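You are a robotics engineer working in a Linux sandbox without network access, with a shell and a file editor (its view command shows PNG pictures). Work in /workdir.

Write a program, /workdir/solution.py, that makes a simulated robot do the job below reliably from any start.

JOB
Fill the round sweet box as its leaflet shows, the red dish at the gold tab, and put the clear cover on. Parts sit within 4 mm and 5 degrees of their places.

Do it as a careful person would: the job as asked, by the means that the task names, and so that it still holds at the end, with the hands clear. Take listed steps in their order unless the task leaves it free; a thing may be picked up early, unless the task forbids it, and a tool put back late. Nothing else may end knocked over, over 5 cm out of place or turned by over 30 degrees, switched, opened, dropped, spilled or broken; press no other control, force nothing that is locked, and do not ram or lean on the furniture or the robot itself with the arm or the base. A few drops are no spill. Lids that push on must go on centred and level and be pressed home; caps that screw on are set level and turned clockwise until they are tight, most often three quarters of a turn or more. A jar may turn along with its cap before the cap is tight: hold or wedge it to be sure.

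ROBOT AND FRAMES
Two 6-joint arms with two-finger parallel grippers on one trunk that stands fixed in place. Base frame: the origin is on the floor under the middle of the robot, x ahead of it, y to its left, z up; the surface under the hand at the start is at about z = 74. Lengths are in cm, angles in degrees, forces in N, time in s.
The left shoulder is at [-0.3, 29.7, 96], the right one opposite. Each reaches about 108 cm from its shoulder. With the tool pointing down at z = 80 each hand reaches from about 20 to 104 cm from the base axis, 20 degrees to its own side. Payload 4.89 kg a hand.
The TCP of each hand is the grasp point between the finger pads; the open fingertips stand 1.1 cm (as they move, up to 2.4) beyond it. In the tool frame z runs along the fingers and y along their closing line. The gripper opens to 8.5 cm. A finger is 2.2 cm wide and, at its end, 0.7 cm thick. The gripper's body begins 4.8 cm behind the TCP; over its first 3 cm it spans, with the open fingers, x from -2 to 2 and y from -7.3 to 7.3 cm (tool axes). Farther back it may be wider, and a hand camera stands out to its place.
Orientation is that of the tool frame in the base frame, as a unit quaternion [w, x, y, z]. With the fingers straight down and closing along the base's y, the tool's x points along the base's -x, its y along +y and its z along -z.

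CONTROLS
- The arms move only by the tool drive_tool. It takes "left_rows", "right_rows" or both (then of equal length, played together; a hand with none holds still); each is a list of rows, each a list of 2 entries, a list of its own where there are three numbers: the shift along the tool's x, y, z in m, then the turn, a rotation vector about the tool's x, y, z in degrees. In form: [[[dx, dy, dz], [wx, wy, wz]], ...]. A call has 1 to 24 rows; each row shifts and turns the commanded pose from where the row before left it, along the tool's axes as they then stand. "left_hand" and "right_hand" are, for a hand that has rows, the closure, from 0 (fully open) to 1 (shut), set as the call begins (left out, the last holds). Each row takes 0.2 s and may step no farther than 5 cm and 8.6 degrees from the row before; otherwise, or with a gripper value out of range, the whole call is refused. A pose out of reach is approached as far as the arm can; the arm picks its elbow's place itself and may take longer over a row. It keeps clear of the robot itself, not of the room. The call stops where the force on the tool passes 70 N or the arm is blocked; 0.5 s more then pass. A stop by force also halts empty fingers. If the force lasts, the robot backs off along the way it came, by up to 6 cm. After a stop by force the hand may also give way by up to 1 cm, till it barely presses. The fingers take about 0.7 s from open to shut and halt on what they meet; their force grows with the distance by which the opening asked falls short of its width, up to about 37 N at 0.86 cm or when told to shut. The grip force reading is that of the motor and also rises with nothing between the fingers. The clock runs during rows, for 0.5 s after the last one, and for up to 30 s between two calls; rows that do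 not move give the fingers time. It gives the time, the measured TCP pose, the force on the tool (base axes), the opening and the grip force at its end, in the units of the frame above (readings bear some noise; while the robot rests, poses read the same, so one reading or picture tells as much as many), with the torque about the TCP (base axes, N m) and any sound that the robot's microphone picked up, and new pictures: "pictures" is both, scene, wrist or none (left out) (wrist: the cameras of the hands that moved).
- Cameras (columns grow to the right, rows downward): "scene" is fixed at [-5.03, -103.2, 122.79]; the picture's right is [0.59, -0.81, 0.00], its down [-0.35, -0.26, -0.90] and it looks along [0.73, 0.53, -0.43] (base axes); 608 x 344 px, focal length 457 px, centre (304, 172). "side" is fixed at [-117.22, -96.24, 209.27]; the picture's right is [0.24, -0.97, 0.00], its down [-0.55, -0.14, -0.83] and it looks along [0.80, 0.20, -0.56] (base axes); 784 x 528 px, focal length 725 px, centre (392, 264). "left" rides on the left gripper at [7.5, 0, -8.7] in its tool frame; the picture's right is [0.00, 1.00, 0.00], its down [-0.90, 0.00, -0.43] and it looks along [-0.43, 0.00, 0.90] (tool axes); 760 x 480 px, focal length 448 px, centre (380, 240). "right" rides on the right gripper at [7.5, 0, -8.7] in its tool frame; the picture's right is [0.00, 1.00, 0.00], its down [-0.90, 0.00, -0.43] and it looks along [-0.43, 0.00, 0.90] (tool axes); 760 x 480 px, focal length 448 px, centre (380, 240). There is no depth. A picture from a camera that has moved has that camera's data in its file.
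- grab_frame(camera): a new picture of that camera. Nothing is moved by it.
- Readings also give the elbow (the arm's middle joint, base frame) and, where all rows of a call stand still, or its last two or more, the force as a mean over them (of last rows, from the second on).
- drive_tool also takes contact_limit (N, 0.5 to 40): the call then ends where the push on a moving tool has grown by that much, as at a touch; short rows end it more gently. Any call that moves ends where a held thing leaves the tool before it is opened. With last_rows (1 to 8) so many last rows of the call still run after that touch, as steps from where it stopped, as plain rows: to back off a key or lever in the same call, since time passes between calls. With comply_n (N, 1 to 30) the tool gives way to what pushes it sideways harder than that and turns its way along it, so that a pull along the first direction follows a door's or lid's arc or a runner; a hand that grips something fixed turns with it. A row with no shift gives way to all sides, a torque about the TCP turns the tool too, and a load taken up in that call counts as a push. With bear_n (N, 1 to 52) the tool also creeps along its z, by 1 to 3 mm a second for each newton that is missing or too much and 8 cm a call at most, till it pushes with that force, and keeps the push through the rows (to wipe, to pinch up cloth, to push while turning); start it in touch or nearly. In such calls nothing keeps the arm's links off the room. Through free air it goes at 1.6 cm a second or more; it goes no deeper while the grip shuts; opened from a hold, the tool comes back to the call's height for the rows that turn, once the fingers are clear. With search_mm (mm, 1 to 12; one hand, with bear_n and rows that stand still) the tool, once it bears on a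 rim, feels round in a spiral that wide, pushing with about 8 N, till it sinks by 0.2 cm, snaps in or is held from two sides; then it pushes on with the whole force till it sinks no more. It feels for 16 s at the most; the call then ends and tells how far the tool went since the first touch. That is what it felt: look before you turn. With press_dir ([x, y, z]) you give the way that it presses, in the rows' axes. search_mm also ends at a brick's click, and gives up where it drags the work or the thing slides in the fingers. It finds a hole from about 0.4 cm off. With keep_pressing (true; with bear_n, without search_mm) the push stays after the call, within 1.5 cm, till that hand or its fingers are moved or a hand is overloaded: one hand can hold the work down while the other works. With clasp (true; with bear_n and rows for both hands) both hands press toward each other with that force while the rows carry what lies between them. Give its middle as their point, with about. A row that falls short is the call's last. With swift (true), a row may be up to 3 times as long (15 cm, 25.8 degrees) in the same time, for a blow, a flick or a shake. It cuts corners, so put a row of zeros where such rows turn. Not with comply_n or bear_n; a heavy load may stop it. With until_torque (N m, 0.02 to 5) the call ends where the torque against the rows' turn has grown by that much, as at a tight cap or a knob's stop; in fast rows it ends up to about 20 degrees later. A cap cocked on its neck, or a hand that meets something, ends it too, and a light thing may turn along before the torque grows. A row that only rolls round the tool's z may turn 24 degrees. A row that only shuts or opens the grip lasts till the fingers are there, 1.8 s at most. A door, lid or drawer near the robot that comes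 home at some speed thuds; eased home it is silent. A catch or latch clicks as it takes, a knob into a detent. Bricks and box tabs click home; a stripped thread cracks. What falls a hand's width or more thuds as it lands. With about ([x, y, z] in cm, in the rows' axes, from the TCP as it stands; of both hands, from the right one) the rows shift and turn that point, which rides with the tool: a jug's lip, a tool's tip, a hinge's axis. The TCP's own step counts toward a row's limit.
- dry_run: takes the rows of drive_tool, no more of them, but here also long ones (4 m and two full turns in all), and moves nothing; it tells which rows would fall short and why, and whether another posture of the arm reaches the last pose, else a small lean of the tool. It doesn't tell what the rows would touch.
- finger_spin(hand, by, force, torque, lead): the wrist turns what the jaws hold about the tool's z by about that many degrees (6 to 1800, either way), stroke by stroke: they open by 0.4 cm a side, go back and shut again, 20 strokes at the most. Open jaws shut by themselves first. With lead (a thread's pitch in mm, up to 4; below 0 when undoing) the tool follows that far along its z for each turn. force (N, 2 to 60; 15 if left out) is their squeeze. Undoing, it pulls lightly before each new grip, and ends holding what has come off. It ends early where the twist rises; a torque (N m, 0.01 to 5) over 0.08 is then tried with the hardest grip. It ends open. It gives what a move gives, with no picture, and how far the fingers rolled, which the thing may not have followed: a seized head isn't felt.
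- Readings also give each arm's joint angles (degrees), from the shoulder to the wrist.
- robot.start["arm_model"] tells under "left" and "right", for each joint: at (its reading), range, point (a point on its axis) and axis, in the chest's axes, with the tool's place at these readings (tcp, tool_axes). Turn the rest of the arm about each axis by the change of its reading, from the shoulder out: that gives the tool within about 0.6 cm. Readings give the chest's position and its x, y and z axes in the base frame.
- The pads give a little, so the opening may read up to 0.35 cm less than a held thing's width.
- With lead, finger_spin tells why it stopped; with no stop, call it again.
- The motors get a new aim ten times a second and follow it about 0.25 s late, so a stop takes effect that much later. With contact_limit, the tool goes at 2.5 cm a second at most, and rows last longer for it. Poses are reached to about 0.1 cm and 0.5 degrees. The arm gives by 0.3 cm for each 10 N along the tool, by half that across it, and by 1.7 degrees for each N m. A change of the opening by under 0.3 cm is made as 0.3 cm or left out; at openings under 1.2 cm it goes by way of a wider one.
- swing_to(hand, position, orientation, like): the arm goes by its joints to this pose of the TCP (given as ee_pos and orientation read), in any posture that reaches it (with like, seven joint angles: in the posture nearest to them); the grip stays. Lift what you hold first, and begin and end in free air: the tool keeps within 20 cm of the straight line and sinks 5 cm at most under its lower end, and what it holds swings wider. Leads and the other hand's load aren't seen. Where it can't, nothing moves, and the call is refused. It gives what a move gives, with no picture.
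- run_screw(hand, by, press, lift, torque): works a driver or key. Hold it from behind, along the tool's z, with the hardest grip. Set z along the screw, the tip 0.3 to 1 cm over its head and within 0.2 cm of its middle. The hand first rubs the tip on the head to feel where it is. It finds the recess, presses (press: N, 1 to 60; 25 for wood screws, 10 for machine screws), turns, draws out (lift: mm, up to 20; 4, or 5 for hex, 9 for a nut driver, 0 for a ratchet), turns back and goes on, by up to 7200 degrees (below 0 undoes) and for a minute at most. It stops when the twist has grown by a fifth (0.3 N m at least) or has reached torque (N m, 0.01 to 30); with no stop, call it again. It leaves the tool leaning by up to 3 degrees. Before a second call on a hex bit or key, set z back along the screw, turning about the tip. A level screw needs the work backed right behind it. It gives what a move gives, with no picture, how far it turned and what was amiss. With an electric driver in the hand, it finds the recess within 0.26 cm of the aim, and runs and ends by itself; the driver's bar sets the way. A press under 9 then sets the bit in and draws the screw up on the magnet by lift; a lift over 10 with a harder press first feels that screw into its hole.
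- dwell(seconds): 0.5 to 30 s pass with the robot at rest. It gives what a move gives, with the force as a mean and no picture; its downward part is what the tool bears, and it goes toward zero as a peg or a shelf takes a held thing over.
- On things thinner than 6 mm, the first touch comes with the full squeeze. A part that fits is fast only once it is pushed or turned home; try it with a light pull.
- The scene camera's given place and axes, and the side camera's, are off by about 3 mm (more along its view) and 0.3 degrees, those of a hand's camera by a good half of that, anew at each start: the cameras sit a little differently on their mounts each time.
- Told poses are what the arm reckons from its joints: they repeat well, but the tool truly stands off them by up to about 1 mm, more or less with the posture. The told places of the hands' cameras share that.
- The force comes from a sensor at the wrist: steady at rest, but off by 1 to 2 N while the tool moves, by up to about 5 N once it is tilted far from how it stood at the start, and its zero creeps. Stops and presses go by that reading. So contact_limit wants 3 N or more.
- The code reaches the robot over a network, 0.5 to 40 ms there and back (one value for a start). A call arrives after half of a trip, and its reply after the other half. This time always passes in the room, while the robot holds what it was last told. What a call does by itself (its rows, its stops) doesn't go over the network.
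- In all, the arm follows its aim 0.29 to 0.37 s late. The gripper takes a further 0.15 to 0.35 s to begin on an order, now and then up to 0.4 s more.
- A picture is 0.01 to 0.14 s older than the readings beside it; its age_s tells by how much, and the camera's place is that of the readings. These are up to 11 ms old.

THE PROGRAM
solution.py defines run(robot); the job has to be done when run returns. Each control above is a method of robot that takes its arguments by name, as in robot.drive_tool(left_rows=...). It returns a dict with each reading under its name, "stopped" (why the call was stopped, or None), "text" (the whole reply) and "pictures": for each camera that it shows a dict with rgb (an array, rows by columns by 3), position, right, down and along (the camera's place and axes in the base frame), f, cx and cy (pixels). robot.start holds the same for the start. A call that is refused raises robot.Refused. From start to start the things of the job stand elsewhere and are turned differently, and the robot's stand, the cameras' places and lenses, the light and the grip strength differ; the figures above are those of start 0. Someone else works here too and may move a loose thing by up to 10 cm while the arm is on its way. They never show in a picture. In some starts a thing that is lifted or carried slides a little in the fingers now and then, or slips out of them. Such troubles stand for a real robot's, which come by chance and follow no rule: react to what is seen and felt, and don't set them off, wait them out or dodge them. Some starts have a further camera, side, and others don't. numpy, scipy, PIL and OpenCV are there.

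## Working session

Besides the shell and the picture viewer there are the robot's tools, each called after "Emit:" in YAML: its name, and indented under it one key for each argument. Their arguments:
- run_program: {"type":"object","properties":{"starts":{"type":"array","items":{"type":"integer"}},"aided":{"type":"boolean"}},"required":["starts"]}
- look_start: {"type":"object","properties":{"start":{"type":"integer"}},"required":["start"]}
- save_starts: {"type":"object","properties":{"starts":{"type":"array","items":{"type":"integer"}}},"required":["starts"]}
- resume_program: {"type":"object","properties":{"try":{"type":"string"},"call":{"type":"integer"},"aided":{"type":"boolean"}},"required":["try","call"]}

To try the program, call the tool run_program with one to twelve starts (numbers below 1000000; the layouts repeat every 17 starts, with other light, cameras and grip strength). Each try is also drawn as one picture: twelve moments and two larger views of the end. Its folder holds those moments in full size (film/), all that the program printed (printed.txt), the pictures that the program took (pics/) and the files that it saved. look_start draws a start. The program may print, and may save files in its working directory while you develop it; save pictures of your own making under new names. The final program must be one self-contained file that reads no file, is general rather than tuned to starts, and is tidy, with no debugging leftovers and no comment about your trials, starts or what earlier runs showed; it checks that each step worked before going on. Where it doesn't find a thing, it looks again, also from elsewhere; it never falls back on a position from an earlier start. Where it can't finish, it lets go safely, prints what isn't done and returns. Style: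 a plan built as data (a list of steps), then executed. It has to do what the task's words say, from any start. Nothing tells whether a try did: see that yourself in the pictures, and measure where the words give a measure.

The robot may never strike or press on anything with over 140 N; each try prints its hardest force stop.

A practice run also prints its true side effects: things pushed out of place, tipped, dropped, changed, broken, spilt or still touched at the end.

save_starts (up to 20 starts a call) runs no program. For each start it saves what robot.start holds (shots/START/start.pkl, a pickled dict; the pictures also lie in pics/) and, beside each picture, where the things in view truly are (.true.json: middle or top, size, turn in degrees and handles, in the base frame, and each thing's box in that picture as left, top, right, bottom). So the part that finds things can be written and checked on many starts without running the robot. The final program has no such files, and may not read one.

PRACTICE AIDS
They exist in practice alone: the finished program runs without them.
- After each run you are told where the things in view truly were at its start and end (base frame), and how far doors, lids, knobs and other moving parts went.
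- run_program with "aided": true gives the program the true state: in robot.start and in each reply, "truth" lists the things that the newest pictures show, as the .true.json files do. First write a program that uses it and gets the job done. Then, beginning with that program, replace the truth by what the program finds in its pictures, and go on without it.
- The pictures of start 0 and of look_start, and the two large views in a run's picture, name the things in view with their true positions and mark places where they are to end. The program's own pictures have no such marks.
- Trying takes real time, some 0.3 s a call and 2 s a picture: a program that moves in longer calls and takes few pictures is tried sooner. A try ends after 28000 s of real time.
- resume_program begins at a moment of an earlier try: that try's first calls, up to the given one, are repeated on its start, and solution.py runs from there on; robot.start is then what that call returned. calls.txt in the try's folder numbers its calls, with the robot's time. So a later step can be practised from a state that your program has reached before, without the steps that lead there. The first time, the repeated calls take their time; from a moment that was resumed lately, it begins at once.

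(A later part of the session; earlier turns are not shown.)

View /workdir/pics/a.png

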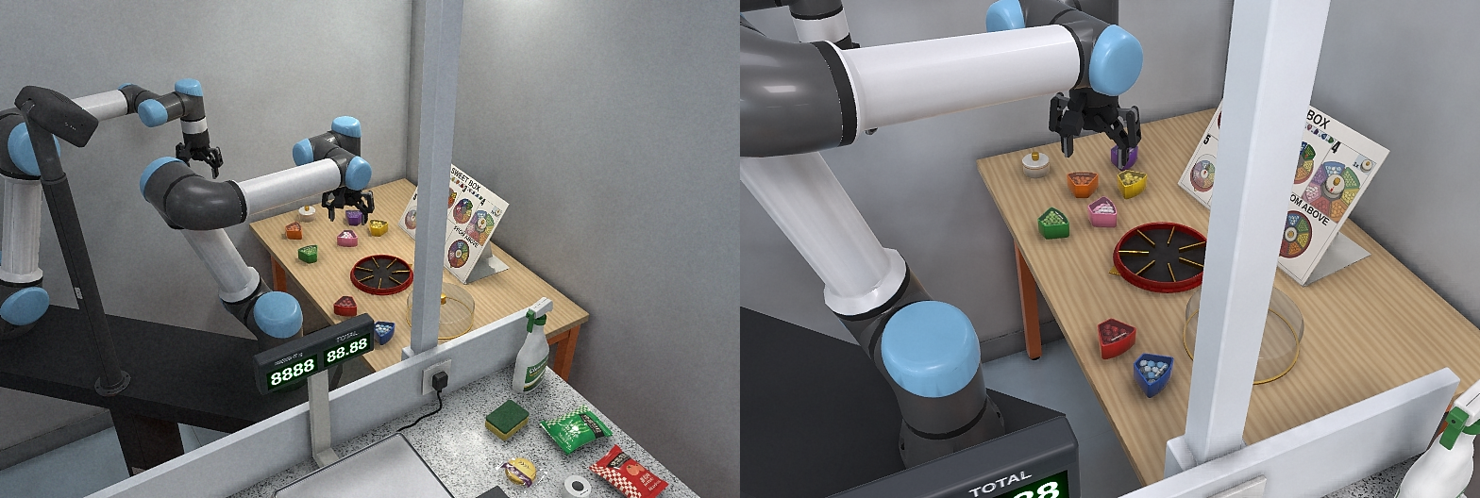

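```bash
cd /workdir; ls; ls dev src; wc -l src/*.py; cat dev/build.sh; cat src/a_geometry.py src/b_shapes.py
```

```text
dev
pics
runs
shots
solution.py
src
start0
dev:
a.png
build.sh
check.py
colors.py
cover.py
drops.py
exp1.py
exp2.py
fitbox.py
fitdish.py
fitpot.py
geo.py
leaf.py
lib0.py
m1.png
m2.png
m3.png
mont.py
probe.py
r7.sh
sab2.py
sabotage.py
show.sh
t1.py
t10.py
t11.py
t2.py
t3.py
t4.py
t5.py
t6.py
t7.py
t8.py
t9.py
truth.py
vis.py
wrap.py

src:
a_geometry.py
b_shapes.py
c_vision.py
d_arm.py
e_handling.py
f_job.py
   91 src/a_geometry.py
  160 src/b_shapes.py
  398 src/c_vision.py
  139 src/d_arm.py
  125 src/e_handling.py
  461 src/f_job.py
 1374 total
#!/bin/sh
cd /workdir
if [ "$1" = final ]; then cat src/*.py > solution.py; else cat src/*.py dev/wrap.py $1 > solution.py; fi
python3 -c "import ast;ast.parse(open('solution.py').read());exec(open('solution.py').read())" && echo built
"""Fill the round sweet box as its leaflet shows and put the clear cover on.

The right hand does the work. Its camera finds each part by fitting the part's
known outline to the picture: on the table, in the fingers and in the box.
Lengths are in cm, angles in degrees, forces in N; poses are 4 x 4 matrices.
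"""
import math
from dataclasses import dataclass, replace

import cv2
import numpy as np
from scipy.spatial import ConvexHull
from scipy.spatial.transform import Rotation

TABLE = 74.0
SECTOR = 360 / 7
RING_ORDER = ("red", "orange", "yellow", "green", "blue", "purple", "pink")  # anticlockwise from the tab
BOX_FLOOR = 0.72
SLOT_RADIUS = 6.42
DISH_HEIGHT = 3.85
FULL_GAP = 8.52
UP = np.array([0.0, 0.0, 1.0])


# ---------------------------------------------------------------- poses

def frame(position=(0, 0, 0), yaw=0.0):
    """The level pose at a position, turned about the vertical."""
    return motion([*position, 0, 0, yaw])


def motion(steps):
    """Poses from six-vectors: a shift, then a rotation vector."""
    steps = np.asarray(steps, float)
    poses = np.zeros(steps.shape[:-1] + (4, 4))
    turns = Rotation.from_rotvec(steps[..., 3:].reshape(-1, 3), degrees=True)
    poses[..., :3, :3] = turns.as_matrix().reshape(steps.shape[:-1] + (3, 3))
    poses[..., :3, 3] = steps[..., :3]
    poses[..., 3, 3] = 1
    return poses


def step_between(a, b):
    """The six-vector that leads from pose a to pose b, in the axes of a."""
    relative = np.linalg.inv(a) @ b
    return np.r_[relative[:3, 3], Rotation.from_matrix(relative[:3, :3]).as_rotvec(degrees=True)]


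def moved(pose, steps, axes):
    """A pose after steps that are taken in the given axes."""
    return axes @ motion(steps) @ np.linalg.inv(axes) @ pose


def shifted(pose, shift):
    return frame(shift) @ pose


def at_height(pose, z):
    return shifted(pose, UP * (z - pose[2, 3]))


def levelled(pose, z):
    return frame((*pose[:2, 3], z), heading(pose[:3, 0]))


def carried(pose, points):
    """Points of a body in the frame that its pose, or each of its poses, is given in."""
    return points @ np.swapaxes(pose[..., :3, :3], -1, -2) + pose[..., None, :3, 3]


def wrapped(angle):
    return (angle + 180) % 360 - 180


def heading(vector):
    return math.degrees(math.atan2(vector[1], vector[0]))


def direction(angle):
    return np.array([math.cos(math.radians(angle)), math.sin(math.radians(angle)), 0.0])


def lean(pose):
    """The angle between a pose's z axis and the vertical."""
    return math.degrees(math.acos(np.clip(pose[2, 2], -1, 1)))


def apart(a, b):
    """The level distance between two poses."""
    return float(np.linalg.norm(a[:2, 3] - b[:2, 3]))


# ---------------------------------------------------------------- what the parts look like

ANY, FAR, NEAR = (-math.inf, math.inf), (0.03, math.inf), (-math.inf, -0.15)


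@dataclass
class Marks:
    """Points of a part at which a picture shows something known.

    Kinds: "tint" is a patch of a colour, "edge" a change of colour, "lip" an edge that is brighter
    on the side of the normal, "line" a thin gold strip. A point counts only where the ray from the
    camera runs along its normal, per unit of descent, by an amount within slopes.
    """
    kind: str
    points: np.ndarray
    normals: np.ndarray
    weight: float = 1.0
    slopes: tuple = ANY
    width: float = 0.12
    tint: str = ""
    bevel: float = 0.0           # 1 at an upper rim, -1 at a lower one
    face: int = 0                # 1 if it shows only from above, -1 if only from below
    wall: bool = False           # on an upright wall, where that is seen edge on
    glossy: bool = True          # glare can hide it


@dataclass
class Shape:
    marks: list
    top_marks: list              # those that still show once it is in the box
    solids: list                 # its convex pieces, each by its corners
    tint: str
    radius: float
    height: float
    pattern: tuple               # the height at which its tint shows from above, and (from, to, weight) of radii
    core: tuple = (1.9, 2.6)     # the height and radius of a ball that shows its tint from all sides
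    is_round: bool = False
    side_marks: tuple = ()       # further marks that tell how it lies when it has fallen
    rests: tuple = ((0, 0, -1),)     # the normals of the faces that it can lie on
    opaque: list = None          # the pieces that hide what is behind them, if not all do


def circle(radius, z, count=49):
    angles = (np.arange(count) + 0.5) * 2 * np.pi / count
    normals = np.stack([np.cos(angles), np.sin(angles), 0 * angles], 1)
    return normals * radius + UP * z, normals


def drum(radius, bottom, top):
    return np.vstack([circle(radius, z, 21)[0] for z in (bottom, top)])


def wedge(inset, z):
    """The outline of a dish: a flat inner face, two sides and an outer arc, with round corners."""
    half, corner, middle = math.pi / 7, 0.67, 6.27
    outer, inner, side = 9.04 - corner, 3.5 + corner, 0.145 + corner
    along, across = np.array([math.cos(half), math.sin(half)]), np.array([math.sin(half), -math.cos(half)])
    start = along * (inner - side * across[0]) / along[0] + side * across
    end = along * math.sqrt(outer ** 2 - side ** 2) + side * across
    arc, flank = math.atan2(end[1], end[0]), math.pi / 2 + half
    half_outline = (
        [((inner, start[1] * t), math.pi) for t in np.linspace(0.1, 0.9, 5)]
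        + [(start, (math.pi + flank) / 2)]
        + [(start + (end - start) * t, flank) for t in np.linspace(0.03, 0.97, 14)]
        + [(end, angle) for angle in np.linspace(flank, arc, 5)[1:-1]]
        + [((outer * math.cos(angle), outer * math.sin(angle)), angle) for angle in np.linspace(arc, 0.02, 11)])
    points = np.array([(x - middle, y * sign, z) for sign in (1, -1) for (x, y), _ in half_outline])
    normals = np.array([(math.cos(a), math.sin(a) * sign, 0) for sign in (1, -1) for _, a in half_outline])
    return points + normals * (corner - inset), normals


def wall_marks(outline, heights, tint):
    """The marks of an upright wall round a convex outline."""
    normals = circle(1, 0, 24)[1]
    farthest = outline[(normals @ outline.T).argmax(1)]
    points, normals = np.vstack([farthest + UP * z for z in heights]), np.vstack([normals] * len(heights))
    return [Marks("edge", points, normals, 1.0, wall=True),
            Marks("tint", points - 0.3 * normals, normals, 1.0, tint=tint, wall=True),
            Marks("tint", points + 0.35 * normals, normals, -1.0, tint=tint, wall=True)]


def dish_shape(colour):
    top = DISH_HEIGHT
    rim = [Marks("lip", *wedge(0.22, top), 1.5, width=0.11, face=1),
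           Marks("edge", *wedge(0, top), 1.0, FAR, width=0.11, bevel=1),
           Marks("tint", *wedge(0.12, top), 1.0, tint=colour, face=1)]
    body = [Marks("edge", *wedge(0.06, 0.1), 0.5, NEAR, bevel=-1),
            Marks("tint", *wedge(0.2, 0.4), 0.5, NEAR, tint=colour),
            Marks("tint", *wedge(1.1, top), 0.3, tint=colour, face=1),
            Marks("tint", *wedge(-0.3, top + 0.2), -1.0, FAR, tint=colour),
            Marks("tint", *wedge(-0.3, -0.2), -0.7, NEAR, tint=colour)]
    sides = [*wall_marks(wedge(0, 0)[0], np.linspace(0.5, top - 0.5, 7), colour),
             Marks("tint", *wedge(0.2, top - 0.5), 0.5, FAR, tint=colour),
             Marks("tint", *wedge(0.7, 0), 0.6, tint=colour, face=-1)]
    solids = [np.vstack([wedge(0, 0)[0], wedge(0, top)[0]])]
    rests = [-UP, UP, *(direction(angle) for angle in (0, 180, 90 + SECTOR / 2, -90 - SECTOR / 2))]
    return Shape(rim + body, rim, solids, colour, 4.1, top, (2.8, [(0, 3, 1), (5.5, 7, -1)]),
                 side_marks=sides, rests=rests)


def pot_shape():
    lid = [Marks("edge", *circle(3.2, 3.4), 1.5, face=1),
           Marks("edge", *circle(0.87, 5.22, 16), 0.4, FAR, bevel=1, face=1),
           Marks("tint", *circle(2.8, 3.45), 1.0, tint="white"),
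           Marks("tint", *circle(0.6, 4.8, 12), 0.8, tint="yellow", face=1)]
    body = [Marks("edge", *circle(3.2, 0.45), 0.3, NEAR, bevel=-1),
            Marks("tint", *circle(3.6, 3.4), -1.0, FAR, tint="white")]
    sides = [*wall_marks(circle(3.2, 0)[0], np.linspace(0.5, 3, 7), "white"),
             Marks("edge", *circle(3.2, 3.3), 0.7, FAR, bevel=1),
             Marks("edge", *circle(3.2, 0.1), 0.7, NEAR, bevel=-1, face=-1),
             Marks("tint", *circle(2.8, 0.3), 0.5, tint="white"),
             Marks("tint", *circle(3.5, -0.2), -0.7, NEAR, tint="white")]
    lid, body, sides = ([replace(marks, glossy=False) for marks in part] for part in (lid, body, sides))
    solids = [drum(3.2, 0, 3.5), drum(0.9, 3.5, 5.3)]
    return Shape(lid + body, lid, solids, "white", 3.2, 5.3, (3.4, [(1.3, 2.9, 1), (4.5, 6, -1)]), is_round=True,
                 side_marks=sides, rests=(-UP, direction(0), direction(0) * 0.6 + UP * 0.8))


def cover_shape():
    marks = [Marks("line", *circle(10.18, 0.32, 119), 2.0, width=0.42),
             Marks("edge", *circle(1.6, 6.26, 24), 0.4, NEAR),
             Marks("edge", *circle(1.33, 8.45, 24), 0.3, FAR, bevel=1),
             Marks("tint", *circle(1.3, 6.7, 16), 0.6, NEAR, tint="gold")]
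    knob = drum(1.5, 6.2, 8.6)
    band = np.stack([circle(radius, z, 28)[0] for radius in (10, 10.4) for z in (0, 0.5)], 1)
    return Shape(marks, marks, [drum(10.3, 0, 6.3), knob], "gold", 10.3, 8.6,
                 (0.3, [(9.95, 10.4, 1), (9, 9.6, -0.5), (10.8, 11.4, -0.5)]), core=(7.3, 1.4), is_round=True,
                 opaque=[knob, *np.concatenate([band, np.roll(band, 1, 0)], 1)])


def box_shape():
    spokes = [(direction((k + 0.5) * SECTOR), r) for k in range(7) for r in np.linspace(3.8, 8.6, 13)]
    dividers = (np.array([way * r + UP * 1.83 for way, r in spokes]),
                np.array([np.cross(UP, way) for way, _ in spokes]))
    flanks = [(sign, t) for sign in (1, -1) for t in np.linspace(0.1, 0.85, 7)]
    tab_edge = np.array([(12.4 - 1.8 * t, 1.45 * t * sign, 0.35) for sign, t in flanks])
    tab_normals = np.array([(0.63, 0.78 * sign, 0) for sign, _ in flanks])
    tab_middle = tab_edge * (1, 0.4, 1) - (0.15, 0, 0)
    marks = [Marks("line", *dividers, 1.5, width=0.3),
             Marks("edge", *circle(9.83, 2.3, 119), 0.6, (0.55, math.inf)),
             Marks("edge", *circle(10.6, BOX_FLOOR + 0.03, 119), 0.8, (-0.25, 0.43)),
             Marks("edge", *circle(9.41, BOX_FLOOR + 0.01, 119), 0.3, (0.08, math.inf)),
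             Marks("edge", *circle(9.41, 2.15, 119), 0.5, (-1.2, -0.08)),
             Marks("tint", *circle(9.68, 2.3), 1.0, tint="red"),
             Marks("tint", *circle(11.0, 0), -0.5, (-math.inf, 0.4), tint="red"),
             Marks("edge", tab_edge, tab_normals, 0.3),
             Marks("tint", tab_middle, tab_normals, 0.5, tint="gold"),
             Marks("tint", tab_edge + 0.4 * tab_normals, tab_normals, -0.3, tint="gold")]
    return Shape(marks, marks, [drum(10.6, 0, BOX_FLOOR), drum(9.85, 0, 2.3)], "red", 10.6, 2.3,
                 (1.8, [(9.2, 10.2, 1), (4, 8, -0.5), (11.8, 13, -0.5)]))


SHAPES = {colour: dish_shape(colour) for colour in RING_ORDER}
SHAPES.update(pot=pot_shape(), cover=cover_shape(), box=box_shape())

# The place of each part in the frame of the box, whose x axis points at the tab.
PLACES = {colour: frame(direction(k * SECTOR) * SLOT_RADIUS + UP * BOX_FLOOR, k * SECTOR)
          for k, colour in enumerate(RING_ORDER)}
PLACES.update(pot=frame(UP * BOX_FLOOR), cover=frame(UP * BOX_FLOOR))
```

```bash
cd /workdir; cat src/c_vision.py
```

```text
# ---------------------------------------------------------------- pictures

# Hue, its tolerance and the least saturation of each colour, with the light balanced on the wood.
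TINTS = {"red": (1, 11, 0.33), "orange": (23, 7, 0.48), "yellow": (48, 9, 0.5), "green": (115, 38, 0.24),
         "blue": (217, 17, 0.33), "purple": (278, 24, 0.24), "pink": (335, 11, 0.2), "gold": (45, 12, 0.46)}
HIDDEN = 1e4
WOOD_CHROMA = np.array([0.125, -0.24])     # log of red and of blue over green


def ramp(value, middle, width):
    return np.clip((value - middle) / width + 0.5, 0, 1)


def fingertip(gap):
    """How far the fingertips stand beyond the TCP at an opening."""
    return float(np.interp(gap, (0, 1.7, 3.4, 5.6, 7.2, FULL_GAP), (2.4, 2.36, 2.26, 1.92, 1.51, 1.03)))


def finger_blocks(gap):
    """Convex blocks, in the tool frame, that enclose the fingers and their links."""
    tip, blocks = fingertip(gap), []
    for sign in (1, -1):
        for slices in (((1.1, 0.1, 0.75, tip), (1.1, 0.1, 1.5, tip - 3.9)),
                       ((1.4, 0.2, 2.0, tip - 3.9), (1.9, -0.2, 4.0, tip - 7.0))):
            blocks.append(np.array([(x, sign * (gap / 2 + y), z) for half, inner, outer, z in slices
                                    for x in (half, -half) for y in (inner, outer)]))
    return blocks


class View:
    """One picture, with its camera and, for the hand's camera, the tool's pose and the fingers."""

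    def __init__(self, picture, tool=None, gap=FULL_GAP, correction=np.eye(4)):
        self.told = camera_pose(picture)
        self.camera = self.told @ correction
        self.focal = picture["f"]
        self.centre = np.array([picture["cx"], picture["cy"]]) - 0.5
        colour = cv2.GaussianBlur(np.asarray(picture["rgb"], np.float32), (0, 0), 0.8)
        self.glare = cv2.dilate((colour.min(-1) > 228).astype(np.float32), np.ones((5, 5)))
        self.colour = self.balanced(colour)
        self.hue, self.saturation, self.value = cv2.split(cv2.cvtColor(self.colour + 3, cv2.COLOR_RGB2HSV))
        self.tints = {}
        self.fingers = np.full(self.hue.shape, HIDDEN, np.float32)
        self.fingers[3:-3, 3:-3] = 0
        if tool is not None:
            for block in finger_blocks(gap):
                self.paint(self.fingers, carried(tool, block), HIDDEN)

    @staticmethod
    def balanced(colour):
        coarse = colour[::4, ::4].reshape(-1, 3) + 6
        chroma = np.log(coarse[:, ::2] / coarse[:, 1:2])
        wood = (np.abs(chroma - WOOD_CHROMA) < 0.14).all(1) & (coarse[:, 1] > 70) & (coarse[:, 0] < 255)
        if wood.mean() < 0.05:
            return colour
        red, blue = np.exp(WOOD_CHROMA - np.median(chroma[wood], 0))
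        return colour * np.float32([red, 1, blue])

    def tint(self, name):
        """How well each pixel agrees with a colour, from 0 to 1."""
        if name not in self.tints:
            if name == "white":
                level = np.percentile(self.value[::4, ::4], 75)
                likeness = (1 - ramp(self.saturation, 0.19, 0.08)) * ramp(self.value, 0.5 * level, 0.2 * level)
            else:
                hue, tolerance, least = TINTS[name]
                likeness = ((1 - ramp(np.abs(wrapped(self.hue - hue)), tolerance + 2, 6))
                            * ramp(self.saturation, least, 0.12) * ramp(self.saturation * self.value, 12, 8))
            self.tints[name] = likeness.astype(np.float32)
        return self.tints[name]

    def project(self, points, camera=None):
        camera = self.camera if camera is None else camera
        local = (points - camera[:3, 3]) @ camera[:3, :3]
        return self.centre + self.focal * local[..., :2] / np.maximum(local[..., 2:], 0.5)

    def paint(self, image, corners, value):
        hull = cv2.convexHull(np.clip(self.project(corners), -9000, 9000).round().astype(np.int32))
        cv2.fillConvexPoly(image, hull, float(value))
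        cv2.polylines(image, [hull], True, float(value), 5)

    def screen(self, things):
        """For each pixel, the height below which the fingers or these things hide what is there."""
        layers = []
        for name, pose in things.items():
            for body in SHAPES[name].opaque or SHAPES[name].solids:
                corners = carried(pose, body)
                low, high = corners[:, 2].min(), corners[:, 2].max()
                layers += [(0.3 * low + 0.7 * high, corners), (high, corners[corners[:, 2] > (low + high) / 2])]
        image = np.zeros_like(self.fingers)
        for height, corners in sorted(layers, key=lambda layer: layer[0]):
            self.paint(image, corners, height)
        return np.maximum(image, self.fingers)


def camera_pose(picture):
    pose = np.eye(4)
    pose[:3, :3] = Rotation.from_matrix(np.array([picture[k] for k in ("right", "down", "along")]).T).as_matrix()
    pose[:3, 3] = picture["position"]
    return pose


def sample(image, pixels, outside=0.0):
    grid = pixels.reshape(-1, pixels.shape[-2], 2).astype(np.float32)
    values = cv2.remap(image, grid, None, cv2.INTER_LINEAR, borderMode=cv2.BORDER_CONSTANT, borderValue=outside)
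    return values.reshape(pixels.shape[:-1] + image.shape[2:])


def goldness(colour):
    return np.minimum(colour[..., 0], colour[..., 1] * 1.15) - colour[..., 2]


# ---------------------------------------------------------------- fitting outlines to pictures

@dataclass
class Sight:
    """Marks of a body, to be matched with what one picture shows in front of a screen."""
    view: View
    marks: list
    screen: np.ndarray

    def shown(self, points, glossy=False):
        """The pixels of points, and whether nothing hides them."""
        pixels = self.view.project(points)
        shown = sample(self.screen, pixels, HIDDEN) < points[..., 2] + 0.3
        return pixels, shown & (sample(self.view.glare, pixels) < 0.5) if glossy else shown

    def facing(self, marks, poses):
        rays = marks.points - carried(np.linalg.inv(poses), self.view.camera[None, :3, 3])
        outward, descent = (rays * marks.normals).sum(-1), -rays[..., 2] + 1e-9
        if marks.wall:
            return np.abs(outward) < 0.13 * np.linalg.norm(rays[..., :2], axis=-1)
        slope = outward / descent
        return (slope > marks.slopes[0]) & (slope < marks.slopes[1]) & (descent * marks.face >= 2 * abs(marks.face))

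    def score(self, poses):
        """How well the picture shows the body at each pose: about 1 at best, 0 for nothing."""
        view, total = self.view, 0
        for marks in self.marks:
            pixels, shown = self.shown(carried(poses, marks.points), marks.glossy)
            if marks.kind == "tint":
                value = sample(view.tint(marks.tint), pixels)
            else:
                across = marks.width * (marks.normals + UP * marks.bevel * 0.7)
                inner, outer = (sample(view.colour, view.project(carried(poses, marks.points + side * across)))
                                for side in (-1, 1))
                level = (inner + outer).mean(-1) / 2 + 25
                if marks.kind == "edge":
                    value = np.tanh(np.linalg.norm(outer - inner, axis=-1) / level / 0.45)
                elif marks.kind == "lip":
                    value = np.tanh((outer.max(-1) - inner.max(-1)) / level / 0.25)
                else:
                    beside = np.maximum(goldness(inner), goldness(outer))
                    value = np.tanh(np.maximum(goldness(sample(view.colour, pixels)) - beside, 0) / level / 0.2)
            facing = self.facing(marks, poses)
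            value = np.where(shown, value, 0.25)
            total = total + marks.weight * ((value * facing).sum(-1) + 0.25) / (facing.sum(-1) + 1)
        return total / sum(max(marks.weight, 0) for marks in self.marks)

    def thinned(self):
        """The same sight with fewer points, for a quick first search."""
        return replace(self, marks=[replace(marks, points=marks.points[::5], normals=marks.normals[::5])
                                    for marks in self.marks])

    def in_view(self, pose):
        """The share of the body's marks that nothing else hides."""
        return float(self.shown(carried(pose, np.vstack([marks.points for marks in self.marks])))[1].mean())

    def edges(self, pose, reach):
        """Looks across each visible outline point for the edge: (points, pixels, normals, strong)."""
        view, found = self.view, []
        offsets = np.arange(-reach - 4, reach + 4.01, 0.5)
        for marks in self.marks:
            if marks.kind == "tint":
                continue
            pixels, shown = self.shown(carried(pose, marks.points), marks.glossy)
            use = self.facing(marks, pose) & shown
            if not use.any():
                continue
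            points, normals, pixels = marks.points[use], marks.normals[use], pixels[use]
            along = view.project(carried(pose, points + 0.1 * (UP if marks.wall else np.cross(UP, normals)))) - pixels
            along /= np.linalg.norm(along, axis=1, keepdims=True) + 1e-9
            across = along[:, ::-1] * (1, -1)
            scale = ((view.project(carried(pose, points + 0.1 * normals)) - pixels) * across).sum(1) * 10
            across *= np.sign(scale)[:, None]
            line = pixels[:, None] + offsets[:, None] * across[:, None]
            profile = sum(sample(view.colour, line + k * along[:, None]) for k in (-2, 0, 2)) / 3
            level = profile.mean((1, 2)) + 25
            if marks.kind == "line":
                beside = (np.abs(scale) * marks.width)[:, None, None] * across[:, None]
                middle, left, right = (goldness(sample(view.colour, line + k * beside)) for k in (0, -1, 1))
                response = (2 * goldness(profile) + middle) / 3 - (left + right) / 2
                blur = max(1.0, float(np.median(np.abs(scale))) * marks.width * 0.6)
                response = cv2.GaussianBlur(response.astype(np.float32), (0, 0), blur, sigmaY=0.01)
            else:
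                change = np.zeros_like(profile)
                change[:, 2:-2] = profile[:, 4:] - profile[:, :-4]
                response = np.linalg.norm(change, axis=-1)
                if marks.kind == "lip":
                    brightest = profile.max(-1)
                    response[:, 2:-2] *= brightest[:, 4:] > brightest[:, :-4]
            crest = (response >= np.roll(response, 1, 1)) & (response >= np.roll(response, -1, 1))
            worth = response * crest * np.exp(-0.5 * (offsets / reach) ** 2) * (np.abs(offsets) <= reach)
            peak, rows = worth.argmax(1).clip(1, len(offsets) - 2), np.arange(len(points))
            before, at, after = (response[rows, peak + k] for k in (-1, 0, 1))
            exact = offsets[peak] + np.clip(0.25 * (after - before) / (2 * at - before - after + 1e-6), -0.3, 0.3)
            strong = (worth.max(1) > 0) & (at > 0.07 * level)
            found.append((points, pixels + exact[:, None] * across, across, strong))
        if not found:
            return np.zeros((0, 3)), np.zeros((0, 2)), np.zeros((0, 2)), np.zeros(0, bool)
        return tuple(np.concatenate(column) for column in zip(*found))


@dataclass
class Fit:
    pose: np.ndarray
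    score: float
    agreement: float     # the share of the visible outline that lies on an edge
    count: int           # the number of points that do


def total_score(sights, poses):
    return sum(sight.score(poses) for sight in sights) / len(sights)


def climb(sights, seeds, spread, axes=None, pivot=0.0, rounds=5, count=90):
    """Searches round each seed for a better score, in given axes or its own; gives the poses, best first."""
    random = np.random.default_rng(0)
    poses = np.array(seeds)
    spread = np.array(spread, float)
    for _ in range(rounds):
        steps = random.normal(size=(len(poses), count, 6)) * spread
        steps[:, 0] = 0
        trials = moved(poses[:, None], steps, poses[:, None] @ frame(UP * pivot) if axes is None else axes)
        scores = total_score(sights, trials.reshape(-1, 4, 4)).reshape(len(poses), count)
        poses = trials[np.arange(len(poses)), scores.argmax(1)]
        spread = spread * 0.55
    return poses[np.argsort(-scores.max(1))]


def robust_solve(residuals, start, sigma, rounds=4):
    """Gauss-Newton with outliers damped, drawn toward zero; entries with sigma 0 stay."""
    x, free = np.array(start, float), np.flatnonzero(sigma)
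    for _ in range(rounds):
        error = residuals(x)
        slopes = np.stack([(residuals(x + 0.01 * np.eye(len(x))[k]) - error) / 0.01 for k in free], 1)
        weights = 0.25 / (1 + (error / 0.8) ** 2)
        pull = 1 / np.asarray(sigma)[free] ** 2
        x[free] -= np.linalg.solve((slopes.T * weights) @ slopes + np.diag(pull),
                                   (slopes.T * weights) @ error + pull * x[free])
    return x


def misfit(view, edges, pose, camera=None):
    """By how many pixels a body's outline misses the edges that were found for it."""
    points, pixels, across, strong = edges
    return ((view.project(carried(pose, points), camera) - pixels) * across).sum(1)[strong]


def refine(sights, pose, sigma, axes=None, start=None):
    """Moves a pose until the outline lies on the edges; sigma tells how freely, along each axis."""
    axes = pose if axes is None else axes
    step = np.zeros(6) if start is None else step_between(axes, start @ np.linalg.inv(pose) @ axes)
    for reach in (5, 3, 2, 2):
        found = [(sight.view, sight.edges(moved(pose, step, axes), reach)) for sight in sights]

        def residuals(x):
            return np.concatenate([misfit(view, edges, moved(pose, x, axes)) for view, edges in found])

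        step = robust_solve(residuals, step, sigma)
    count = int((np.abs(residuals(step)) < 1.2).sum())
    visible = sum(len(edges[0]) for _, edges in found)
    pose = moved(pose, step, axes)
    return Fit(pose, float(total_score(sights, pose[None])[0]), count / max(visible, 1), count)


def calibrate(sights, pose):
    """From several sights of the box: how the camera sits off its told place, and the box's pose."""
    found = []
    for sight in sights:
        rough = climb([sight], [pose] * 3, (0.25, 0.25, 0.15, 0, 0, 0.7))[0]
        found.append((sight.view, sight.edges(refine([sight], rough, (1, 1, 0.3, 0, 0, 3)).pose, 2)))

    def residuals(x):
        return np.concatenate([misfit(view, edges, pose @ motion(x[6:]), view.told @ motion(x[:6]))
                               for view, edges in found])

    x = robust_solve(residuals, np.zeros(12), [0.2] * 6 + [1, 1, 0, 0, 0, 3], rounds=15)
    return motion(x[:6]), pose @ motion(x[6:]), float(np.median(np.abs(residuals(x))))


def likely_spots(sights, tint, rings, middle, within, heights, most=3):
    """Points near a middle, at some heights over the table, round which a colour shows in a pattern of rings."""
    widest = max(outer for _, outer, _ in rings)
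    cell = 0.25 if widest > 8 else 0.4
    ticks = np.arange(-within - widest, within + widest, cell)
    size = int(widest / cell) + 1
    radii = np.hypot(*np.mgrid[-size:size + 1, -size:size + 1]) * cell
    masks = [((radii >= inner) & (radii <= outer), weight) for inner, outer, weight in rings]
    kernel = sum(mask * weight / mask.sum() for mask, weight in masks).astype(np.float32)
    grid = np.stack(np.meshgrid(TABLE + np.array(heights), middle[1] + ticks, middle[0] + ticks, indexing="ij")[::-1], -1)
    response = np.zeros(grid.shape[:-1], np.float32)
    for sight in sights:
        for layer, points in zip(response, grid):
            pixels, shown = sight.shown(points)
            layer += cv2.filter2D(sample(sight.view.tint(tint), pixels) * shown, -1, kernel) / len(sights)
    response[np.linalg.norm(grid[..., :2] - middle[:2], axis=-1) > within] = 0
    spots = []
    while len(spots) < most and response.max() > 0.06:
        spots.append(grid[np.unravel_index(response.argmax(), response.shape)])
        response[np.linalg.norm((grid - spots[-1])[..., :2], axis=-1) < 4] = 0
    return spots


def standing_freedom(shape, shift, turn):
    return (shift, shift, 0, 0, 0, 0 if shape.is_round else turn)


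def full_freedom(shape, shift, turn):
    return (shift, shift, shift, turn, turn, 0 if shape.is_round else turn)


def distinct(poses, most):
    """The first few poses that differ from each other."""
    kept = []
    for pose in poses:
        if len(kept) < most and all(np.linalg.norm((pose - other)[:3] * (1, 1, 1, 0.3)) > 0.5 for other in kept):
            kept.append(pose)
    return kept


def merit(fit):
    return fit.score + fit.agreement / 2


def detect(sight, shape, middle, within):
    """Fits of a shape that stands on the table within some distance of a point, best first."""
    yaws = np.zeros(6) if shape.is_round else np.arange(28) * SECTOR / 4
    height, rings = shape.pattern
    fits = []
    for spot in likely_spots([sight], shape.tint, rings, middle, within, [height]):
        seeds = [frame((*spot[:2], TABLE), yaw) for yaw in yaws]
        seeds = climb([sight.thinned()], seeds, standing_freedom(shape, 0.6, 5), rounds=3, count=160)
        seeds = climb([sight], seeds[:8], standing_freedom(shape, 0.3, 4), rounds=4, count=70)
        fits += [refine([sight], seed, standing_freedom(shape, 1, 10)) for seed in distinct(seeds, 3)]
        if max(map(merit, fits)) > 0.95:
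            break
    return sorted(fits, key=merit, reverse=True)


def right_way_up(sights, pose, tint):
    """A dish's pose, or the mirrored one if the sweets show at its bottom and the plain side at its lid."""
    face = np.vstack([wedge(inset, 0)[0] for inset in (0.6, 1.0, 1.4, 1.8)])
    plane = face + UP
    vote = 0
    for sight in sights:
        eye = np.linalg.inv(pose) @ sight.view.camera[:, 3]
        for z, sign in ((DISH_HEIGHT, 1), (0, -1)):
            slant = sign * (eye[2] - z) / np.linalg.norm(eye)
            pixels, shown = sight.shown(carried(pose, face + UP * z))
            if slant > 0.08 and shown.mean() > 0.7:
                colour = sample(sight.view.colour, pixels)[shown]
                uneven = colour - plane[shown] @ np.linalg.lstsq(plane[shown], colour, rcond=None)[0]
                grain = np.median(np.linalg.norm(uneven, axis=1)) / (colour.mean() + 25)
                off_colour = (slant > 0.2) * (1 - sample(sight.view.tint(tint), pixels)[shown].mean())
                vote += sign * slant * (max(ramp(grain, 0.07, 0.07), off_colour) - 0.5)
    return pose if vote >= 0 else pose @ motion([0, 0, DISH_HEIGHT, 180, 0, 0])


def detect_anyhow(sights, shape, middle, within):
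    """Fits, from several views, of a shape that may lean, lie or rest on something, best first."""
    height, radius = shape.core
    random, count = np.random.default_rng(0), 2000
    rings = [(0, radius, 1), (2 * radius, 2.5 * radius, -1)]
    sights = [replace(sight, marks=[*shape.marks, *shape.side_marks]) for sight in sights]
    fits = []
    for spot in likely_spots(sights, shape.tint, rings, middle, within, height + np.arange(7)):
        seeing = [sight for sight in sights if sight.shown(spot[None])[1][0]] or sights
        rough = [sight.thinned() for sight in seeing]
        for normal in shape.rests:
            lying = motion([0, 0, 0, *Rotation.align_vectors(-UP, normal)[0].as_rotvec(degrees=True)])
            places = motion(np.c_[spot + 0.8 * random.normal(size=(count, 3)), np.zeros((count, 2)),
                                  random.uniform(0, 360, count)])
            seeds = places @ motion(random.normal(size=(count, 6)) * (0, 0, 0, 12, 12, 0)) @ lying @ frame(-UP * height)
            seeds = distinct(seeds[np.argsort(-total_score(rough, seeds))[:200]], 16)
            seeds = distinct(climb(rough, seeds, full_freedom(shape, 0.6, 10), pivot=height, rounds=3, count=50), 5)
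            seeds = distinct(climb(rough, seeds, full_freedom(shape, 0.4, 7), pivot=height, rounds=4), 2)
            seeds = climb(seeing, seeds, full_freedom(shape, 0.15, 2.5), pivot=height, rounds=3)
            fits += [(refine(seeing, seed, full_freedom(shape, 0.5, 5)), seeing) for seed in seeds]
        if max(merit(fit) for fit, _ in fits) > 0.85:
            break
    polished = []
    for fit, seeing in sorted(fits, key=lambda pair: -merit(pair[0]))[:3]:
        pose = fit.pose if shape.is_round else right_way_up(seeing, fit.pose, shape.tint)
        seeds = climb(seeing, [pose] * 3, full_freedom(shape, 0.25, 4), pivot=height)
        polished += [refine(seeing, seed, full_freedom(shape, 0.5, 5)) for seed in (pose, *seeds)]
    return sorted(polished, key=merit, reverse=True)
```

```bash
cd /workdir; cat src/d_arm.py src/e_handling.py
```

```text
# ---------------------------------------------------------------- the arm

DOWN = np.diag([-1.0, 1.0, -1.0, 1.0])     # the tool pointing down and closing along y
SHOULDER = np.array([6.0, -42.0, 96.0])    # on the axis of the right arm's first joint
ARM_LENGTH, WRIST_OUT, WRIST_ASIDE, HAND_LENGTH = 80.8, 10.0, 13.4, 24.2
ROLL_LIMIT = 172
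STILL = [[0, 0, 0], [0, 0, 0]]
STRAIGHT = np.zeros((2, 2))


class Trouble(Exception):
    """Something did not go as planned."""


def bearing(position):
    """The heading of the arm's plane while the tool is at a position."""
    offset = position[:2] - SHOULDER[:2]
    return heading(offset) - math.degrees(math.asin(min(WRIST_ASIDE / np.linalg.norm(offset), 1)))


def posture(tool):
    """A tool pose as its position, its tilt about x and y, and the roll of the wrist."""
    axis = np.cross(-UP, tool[:3, 2])
    tilt = axis / max(np.linalg.norm(axis), 1e-9) * lean(tool @ DOWN)
    upright = motion([0, 0, 0, *-tilt]) @ tool @ DOWN
    return np.r_[tool[:3, 3], tilt[:2], wrapped(bearing(tool[:3, 3]) - heading(upright[:3, 0]))]


def tool_pose(numbers):
    return motion([*numbers[:5], 0]) @ frame(yaw=bearing(numbers[:3]) - numbers[5]) @ DOWN


def reachable(tool, rise=0.0):
    """The pose with the roll in range, leaning outward if that is needed to reach it, or this far above it."""
    numbers = posture(tool)
    numbers[5] = np.clip(numbers[5], -ROLL_LIMIT, ROLL_LIMIT)
    wrist = tool[:3, 3] - HAND_LENGTH * tool[:3, 2] + rise * UP - SHOULDER
    out = math.sqrt(max(wrist[0] ** 2 + wrist[1] ** 2 - WRIST_ASIDE ** 2, 0))
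    excess = max(out - WRIST_OUT - math.sqrt(ARM_LENGTH ** 2 - wrist[2] ** 2), 0)
    axis = np.cross(-UP, direction(bearing(tool[:3, 3])))
    numbers[3:5] += axis[:2] * min(math.degrees(excess / HAND_LENGTH), 35)
    return tool_pose(numbers)


def swerve(bend, share):
    """How far a bent way lies off the straight one; a bend is a level pull near each of its ends."""
    return 3 * share * (1 - share) * ((1 - share) * bend[..., 0, :] + share * bend[..., 1, :])


def hand_points(gap):
    """Points on the outside of the fingers, the gripper's body, the camera and the wrist, in the tool frame."""
    fingers = [(x, sign * (gap / 2 + side * (0.7 + 0.2 * up)), fingertip(gap) - up)
               for x in (-1.1, 0, 1.1) for sign in (1, -1) for side in (0, 1) for up in range(4)]
    body = [(x, y * (gap / 2 + 3), z) for x in (-2.5, 2.5) for y in (-1, -0.5, 0, 0.5, 1) for z in (-4.8, -8)]
    camera = [(x, y, z) for x in (6, 10) for y in (-3, 3) for z in (-6.5, -11)]
    return np.vstack([fingers, body, camera, drum(5, -24, -14)])


class Arm:
    """The right arm, with its gripper and its camera."""

    def __init__(self, robot):
        self.robot = robot
        self.correction = np.eye(4)
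        self.read(robot.start)

    def read(self, reply):
        w, x, y, z = reply["right_orientation"]
        self.tool = np.eye(4)
        self.tool[:3, :3] = Rotation.from_quat([x, y, z, w]).as_matrix()
        self.tool[:3, 3] = reply["right_ee_pos"]
        self.gap = reply["right_finger_gap"]

    def drive(self, rows, **options):
        """Plays rows and tells why they were stopped, if they were."""
        try:
            reply = self.robot.drive_tool(right_rows=rows, **options)
        except self.robot.Refused as refusal:
            raise Trouble(f"a move was refused: {refusal}") from None
        self.read(reply)
        return reply["stopped"]

    def glide(self, target, pace, bend=STRAIGHT, **options):
        """Goes to a pose, easing in and out, and tells why it was stopped, if it was."""
        start = posture(self.tool)
        way = posture(target) - start

        def steps(first, shares):
            poses = [first] + [tool_pose(start + way * share + np.r_[swerve(bend, share), 0, 0, 0, 0]) for share in shares]
            return np.array([step_between(a, b) for a, b in zip(poses, poses[1:])])

        shares = np.linspace(0, 1, 25)
        sizes = np.linalg.norm(steps(self.tool, shares[1:]).reshape(-1, 2, 3), axis=-1)
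        progress = np.r_[0, np.cumsum((sizes / (pace, 7.5)).max(1) + 1e-3)]     # in rows at full pace
        calls = math.ceil(progress[-1] / 21)
        count = math.ceil(progress[-1] / calls) + 2
        speeds = np.minimum(np.minimum(np.arange(count) + 1, count - np.arange(count)), 3)
        for call in range(calls):
            stations = (call + np.cumsum(speeds) / speeds.sum()) / calls * progress[-1]
            rows = [[(step[:3] / 100).tolist(), step[3:].tolist()]
                    for step in steps(self.tool, np.interp(stations, progress, shares))]
            stopped = self.drive(rows + [STILL], **options)
            if stopped:
                return stopped
        return None

    def move(self, target, pace=3.5, bend=STRAIGHT):
        """Goes to a pose through free air."""
        for bend in (bend, STRAIGHT, STRAIGHT):
            stopped = self.glide(target, pace, bend)
            if stopped:
                raise Trouble(stopped)
            miss = step_between(self.tool, target)
            if np.linalg.norm(miss[:3]) < 0.3 and np.linalg.norm(miss[3:]) < 1.5:
                return
        raise Trouble("a pose is out of reach")

    def rise_to(self, z, pace=2.0):
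        if self.tool[2, 3] < z - 0.25:
            self.move(reachable(at_height(self.tool, z)), pace)

    def feel_to(self, target, force, pace=0.25):
        """Goes slowly to a pose and tells whether a touch ended the move."""
        return bool(self.glide(target, pace, contact_limit=force))

    def rest(self):
        self.drive([STILL] * 4)

    def open_to(self, gap):
        if abs(gap - self.gap) > 0.25:
            self.drive([STILL] * 2, right_hand=float(np.clip(1 - gap / FULL_GAP, 0, 1)))

    def look(self):
        picture = self.robot.grab_frame(camera="right")["pictures"]["right"]
        return View(picture, self.tool, self.gap, self.correction)

    def look_from_afar(self):
        return View(self.robot.grab_frame(camera="scene")["pictures"]["scene"])

# ---------------------------------------------------------------- grasps and ways

CLEARANCE = 1.4      # of a carried part over what it passes
FACES = {name: [ConvexHull(solid).equations for solid in shape.solids] for name, shape in SHAPES.items()}


@dataclass
class Grip:
    """A way to hold a part: the pads close on a middle point, with the TCP some way behind that."""
    middle: tuple
    back: float
    width: float
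    yaws: tuple              # of the tool on the part
    pitches: tuple = (0,)    # about the closing line
    cost: float = 0.0
    fits_box: bool = True    # whether the part can be put in its place like this

    @property
    def opening(self):
        return max(self.width + 1.15, min(self.width + 2.6, 5.5))


ALL_ROUND, STEEP = tuple(range(0, 360, 15)), tuple(range(-135, 136, 15))
DISH_GRIPS = [Grip((0, 0, 1.9), 2.2, 5.57, (90, -90)),
              Grip((0, 0, 1.9), 2.7, 5.57, (90, -90), cost=1.5),
              Grip((0, 0, 1.9), 1.9, 5.57, (90, -90), (-30, -15, 15, 30), 2, False),
              Grip((0, 0, 1.9), 1.0, 5.57, (90, -90), STEEP, 3, False),
              *(Grip((0.46, -0.54 * sign, 1.9), back, 6.53, (sign * SECTOR / 2, sign * SECTOR / 2 + 180),
                     pitches, cost, False)
                for sign in (1, -1) for back, pitches, cost in ((2.3, (-15, 0, 15), 5), (0.8, STEEP, 6)))]
GRIPS = {colour: DISH_GRIPS for colour in RING_ORDER}
GRIPS["pot"] = [Grip((0, 0, 4.4), 1.7, 1.75, ALL_ROUND), Grip((0, 0, 1.75), 1.0, 6.35, ALL_ROUND, STEEP, 3, False)]
GRIPS["cover"] = [Grip((0, 0, 7.4), 1.65, 2.65, ALL_ROUND)]


def pitched(angle):
    return motion([0, 0, 0, 0, angle, 0])


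def lowest(name, pose):
    return min(carried(pose, solid)[:, 2].min() for solid in SHAPES[name].solids)


def room(points, things):
    """About how far points stay from the table and from things; below zero, they reach into them."""
    least = points[:, 2].min() - TABLE
    for name, pose in things.items():
        local = carried(np.linalg.inv(pose), points)
        least = min(least, *((local @ faces[:, :3].T + faces[:, 3]).max(1).min() for faces in FACES[name]))
    return least


def strain(tool, gap, things):
    """How awkward a tool pose is: leaning, above all away from the robot, at the wrist's limit or touching."""
    tilt = lean(tool @ DOWN)
    away = max(-tool[:3, 2] @ direction(bearing(tool[:3, 3])), 0)
    return (tilt / 10 + max(tilt - 45, 0) + 8 * away + 0.4 * max(abs(posture(tool)[5]) + tilt / 2 - ROLL_LIMIT, 0)
            + 14 * max(0.25 - room(carried(tool, hand_points(gap)), things), 0))


def best_grasp(name, things, failed):
    """The grip that suits a part as it lies, with the tool's pose in the part's frame."""
    pose, place = things[name], things["box"] @ PLACES[name]
    options = []
    for grip in GRIPS[name]:
        for yaw in grip.yaws:
            for pitch in grip.pitches:
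                hand = frame(grip.middle, yaw) @ pitched(pitch) @ frame(UP * grip.back) @ DOWN
                tool = pose @ hand
                if lean(tool @ DOWN) > 55:
                    continue
                roll = posture(tool)[5]
                cost = grip.cost + abs(pitch) / 8 + 2 * (pitch < -30) + strain(tool, grip.opening, things)
                cost += 4 * sum(np.linalg.norm(step_between(tool, other) / (1, 1, 1, 20, 20, 20)) < 1 for other in failed)
                if grip.fits_box and not SHAPES[name].is_round:
                    last = posture(place @ hand)[5]
                    cost += abs(last - roll) / 300 + 8 * (abs(last) > ROLL_LIMIT - 4)
                else:
                    cost += abs(roll) / 200
                options.append((cost, grip, hand))
    if not options:
        raise Trouble(f"there is no way to take the {name} part as it lies")
    return min(options, key=lambda option: option[0])[1:]


def depth_in(area, points):
    """How far level points lie inside the convex hull of an area's corners."""
    sides = ConvexHull(area).equations
    return -(points @ sides[:, :2].T + sides[:, 2]).max(-1)


def best_way(name, start, end, things, area):
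    """The bend of a way that keeps a part over bare table where it can, and the height that its foot needs."""
    shares = np.linspace(0, 1, 41)[:, None]
    span = np.linalg.norm(end - start)
    bends = np.random.default_rng(0).normal(size=(3000, 1, 2, 2)) * np.linspace(0, 0.8 * span, 3000)[:, None, None, None]
    ways = start + (end - start) * shares + swerve(bends, shares)
    radius = SHAPES[name].radius
    risk = 1 + 30 * (depth_in(np.vstack([area, start, end]), ways) < -0.5)
    for other, pose in things.items():
        margin = 1.5 if other == "cover" else -1
        over = np.linalg.norm(ways - pose[:2, 3], axis=-1) < SHAPES[other].radius + radius + margin
        risk = risk + over * (2 if other == "box" else 4)
    best = (risk[:, 1:] * np.linalg.norm(np.diff(ways, axis=1), axis=-1)).sum(1).argmin()
    tops = [TABLE + DISH_HEIGHT]
    for other, pose in things.items():
        for solid in SHAPES[other].solids:
            corners = carried(pose, solid)
            if np.linalg.norm(ways[best, :, None] - corners[:, :2], axis=-1).min() < radius + 1.2:
                tops.append(corners[:, 2].max())
    return bends[best, 0], max(tops) + CLEARANCE


def bare_spot(name, near, things, area):
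    """A point of the table with room to stand a part on, within easy reach."""
    ticks = np.arange(-50, 50, 2.0)
    points = np.stack(np.meshgrid(ticks, ticks), -1).reshape(-1, 2) + near
    free = np.min([np.linalg.norm(points - pose[:2, 3], axis=1) - SHAPES[other].radius - SHAPES[name].radius
                   for other, pose in things.items()], 0)
    depth = depth_in(area, points)
    reach = np.linalg.norm(points - SHOULDER[:2], axis=1)
    worth = (np.minimum(free, 7) + np.minimum(depth, 4) + 10 * np.minimum(np.minimum(free - 1, depth), 0)
             - np.linalg.norm(points - near, axis=1) / 20 - np.maximum(np.abs(reach - 62) - 14, 0) / 4)
    return points[worth.argmax()]
```

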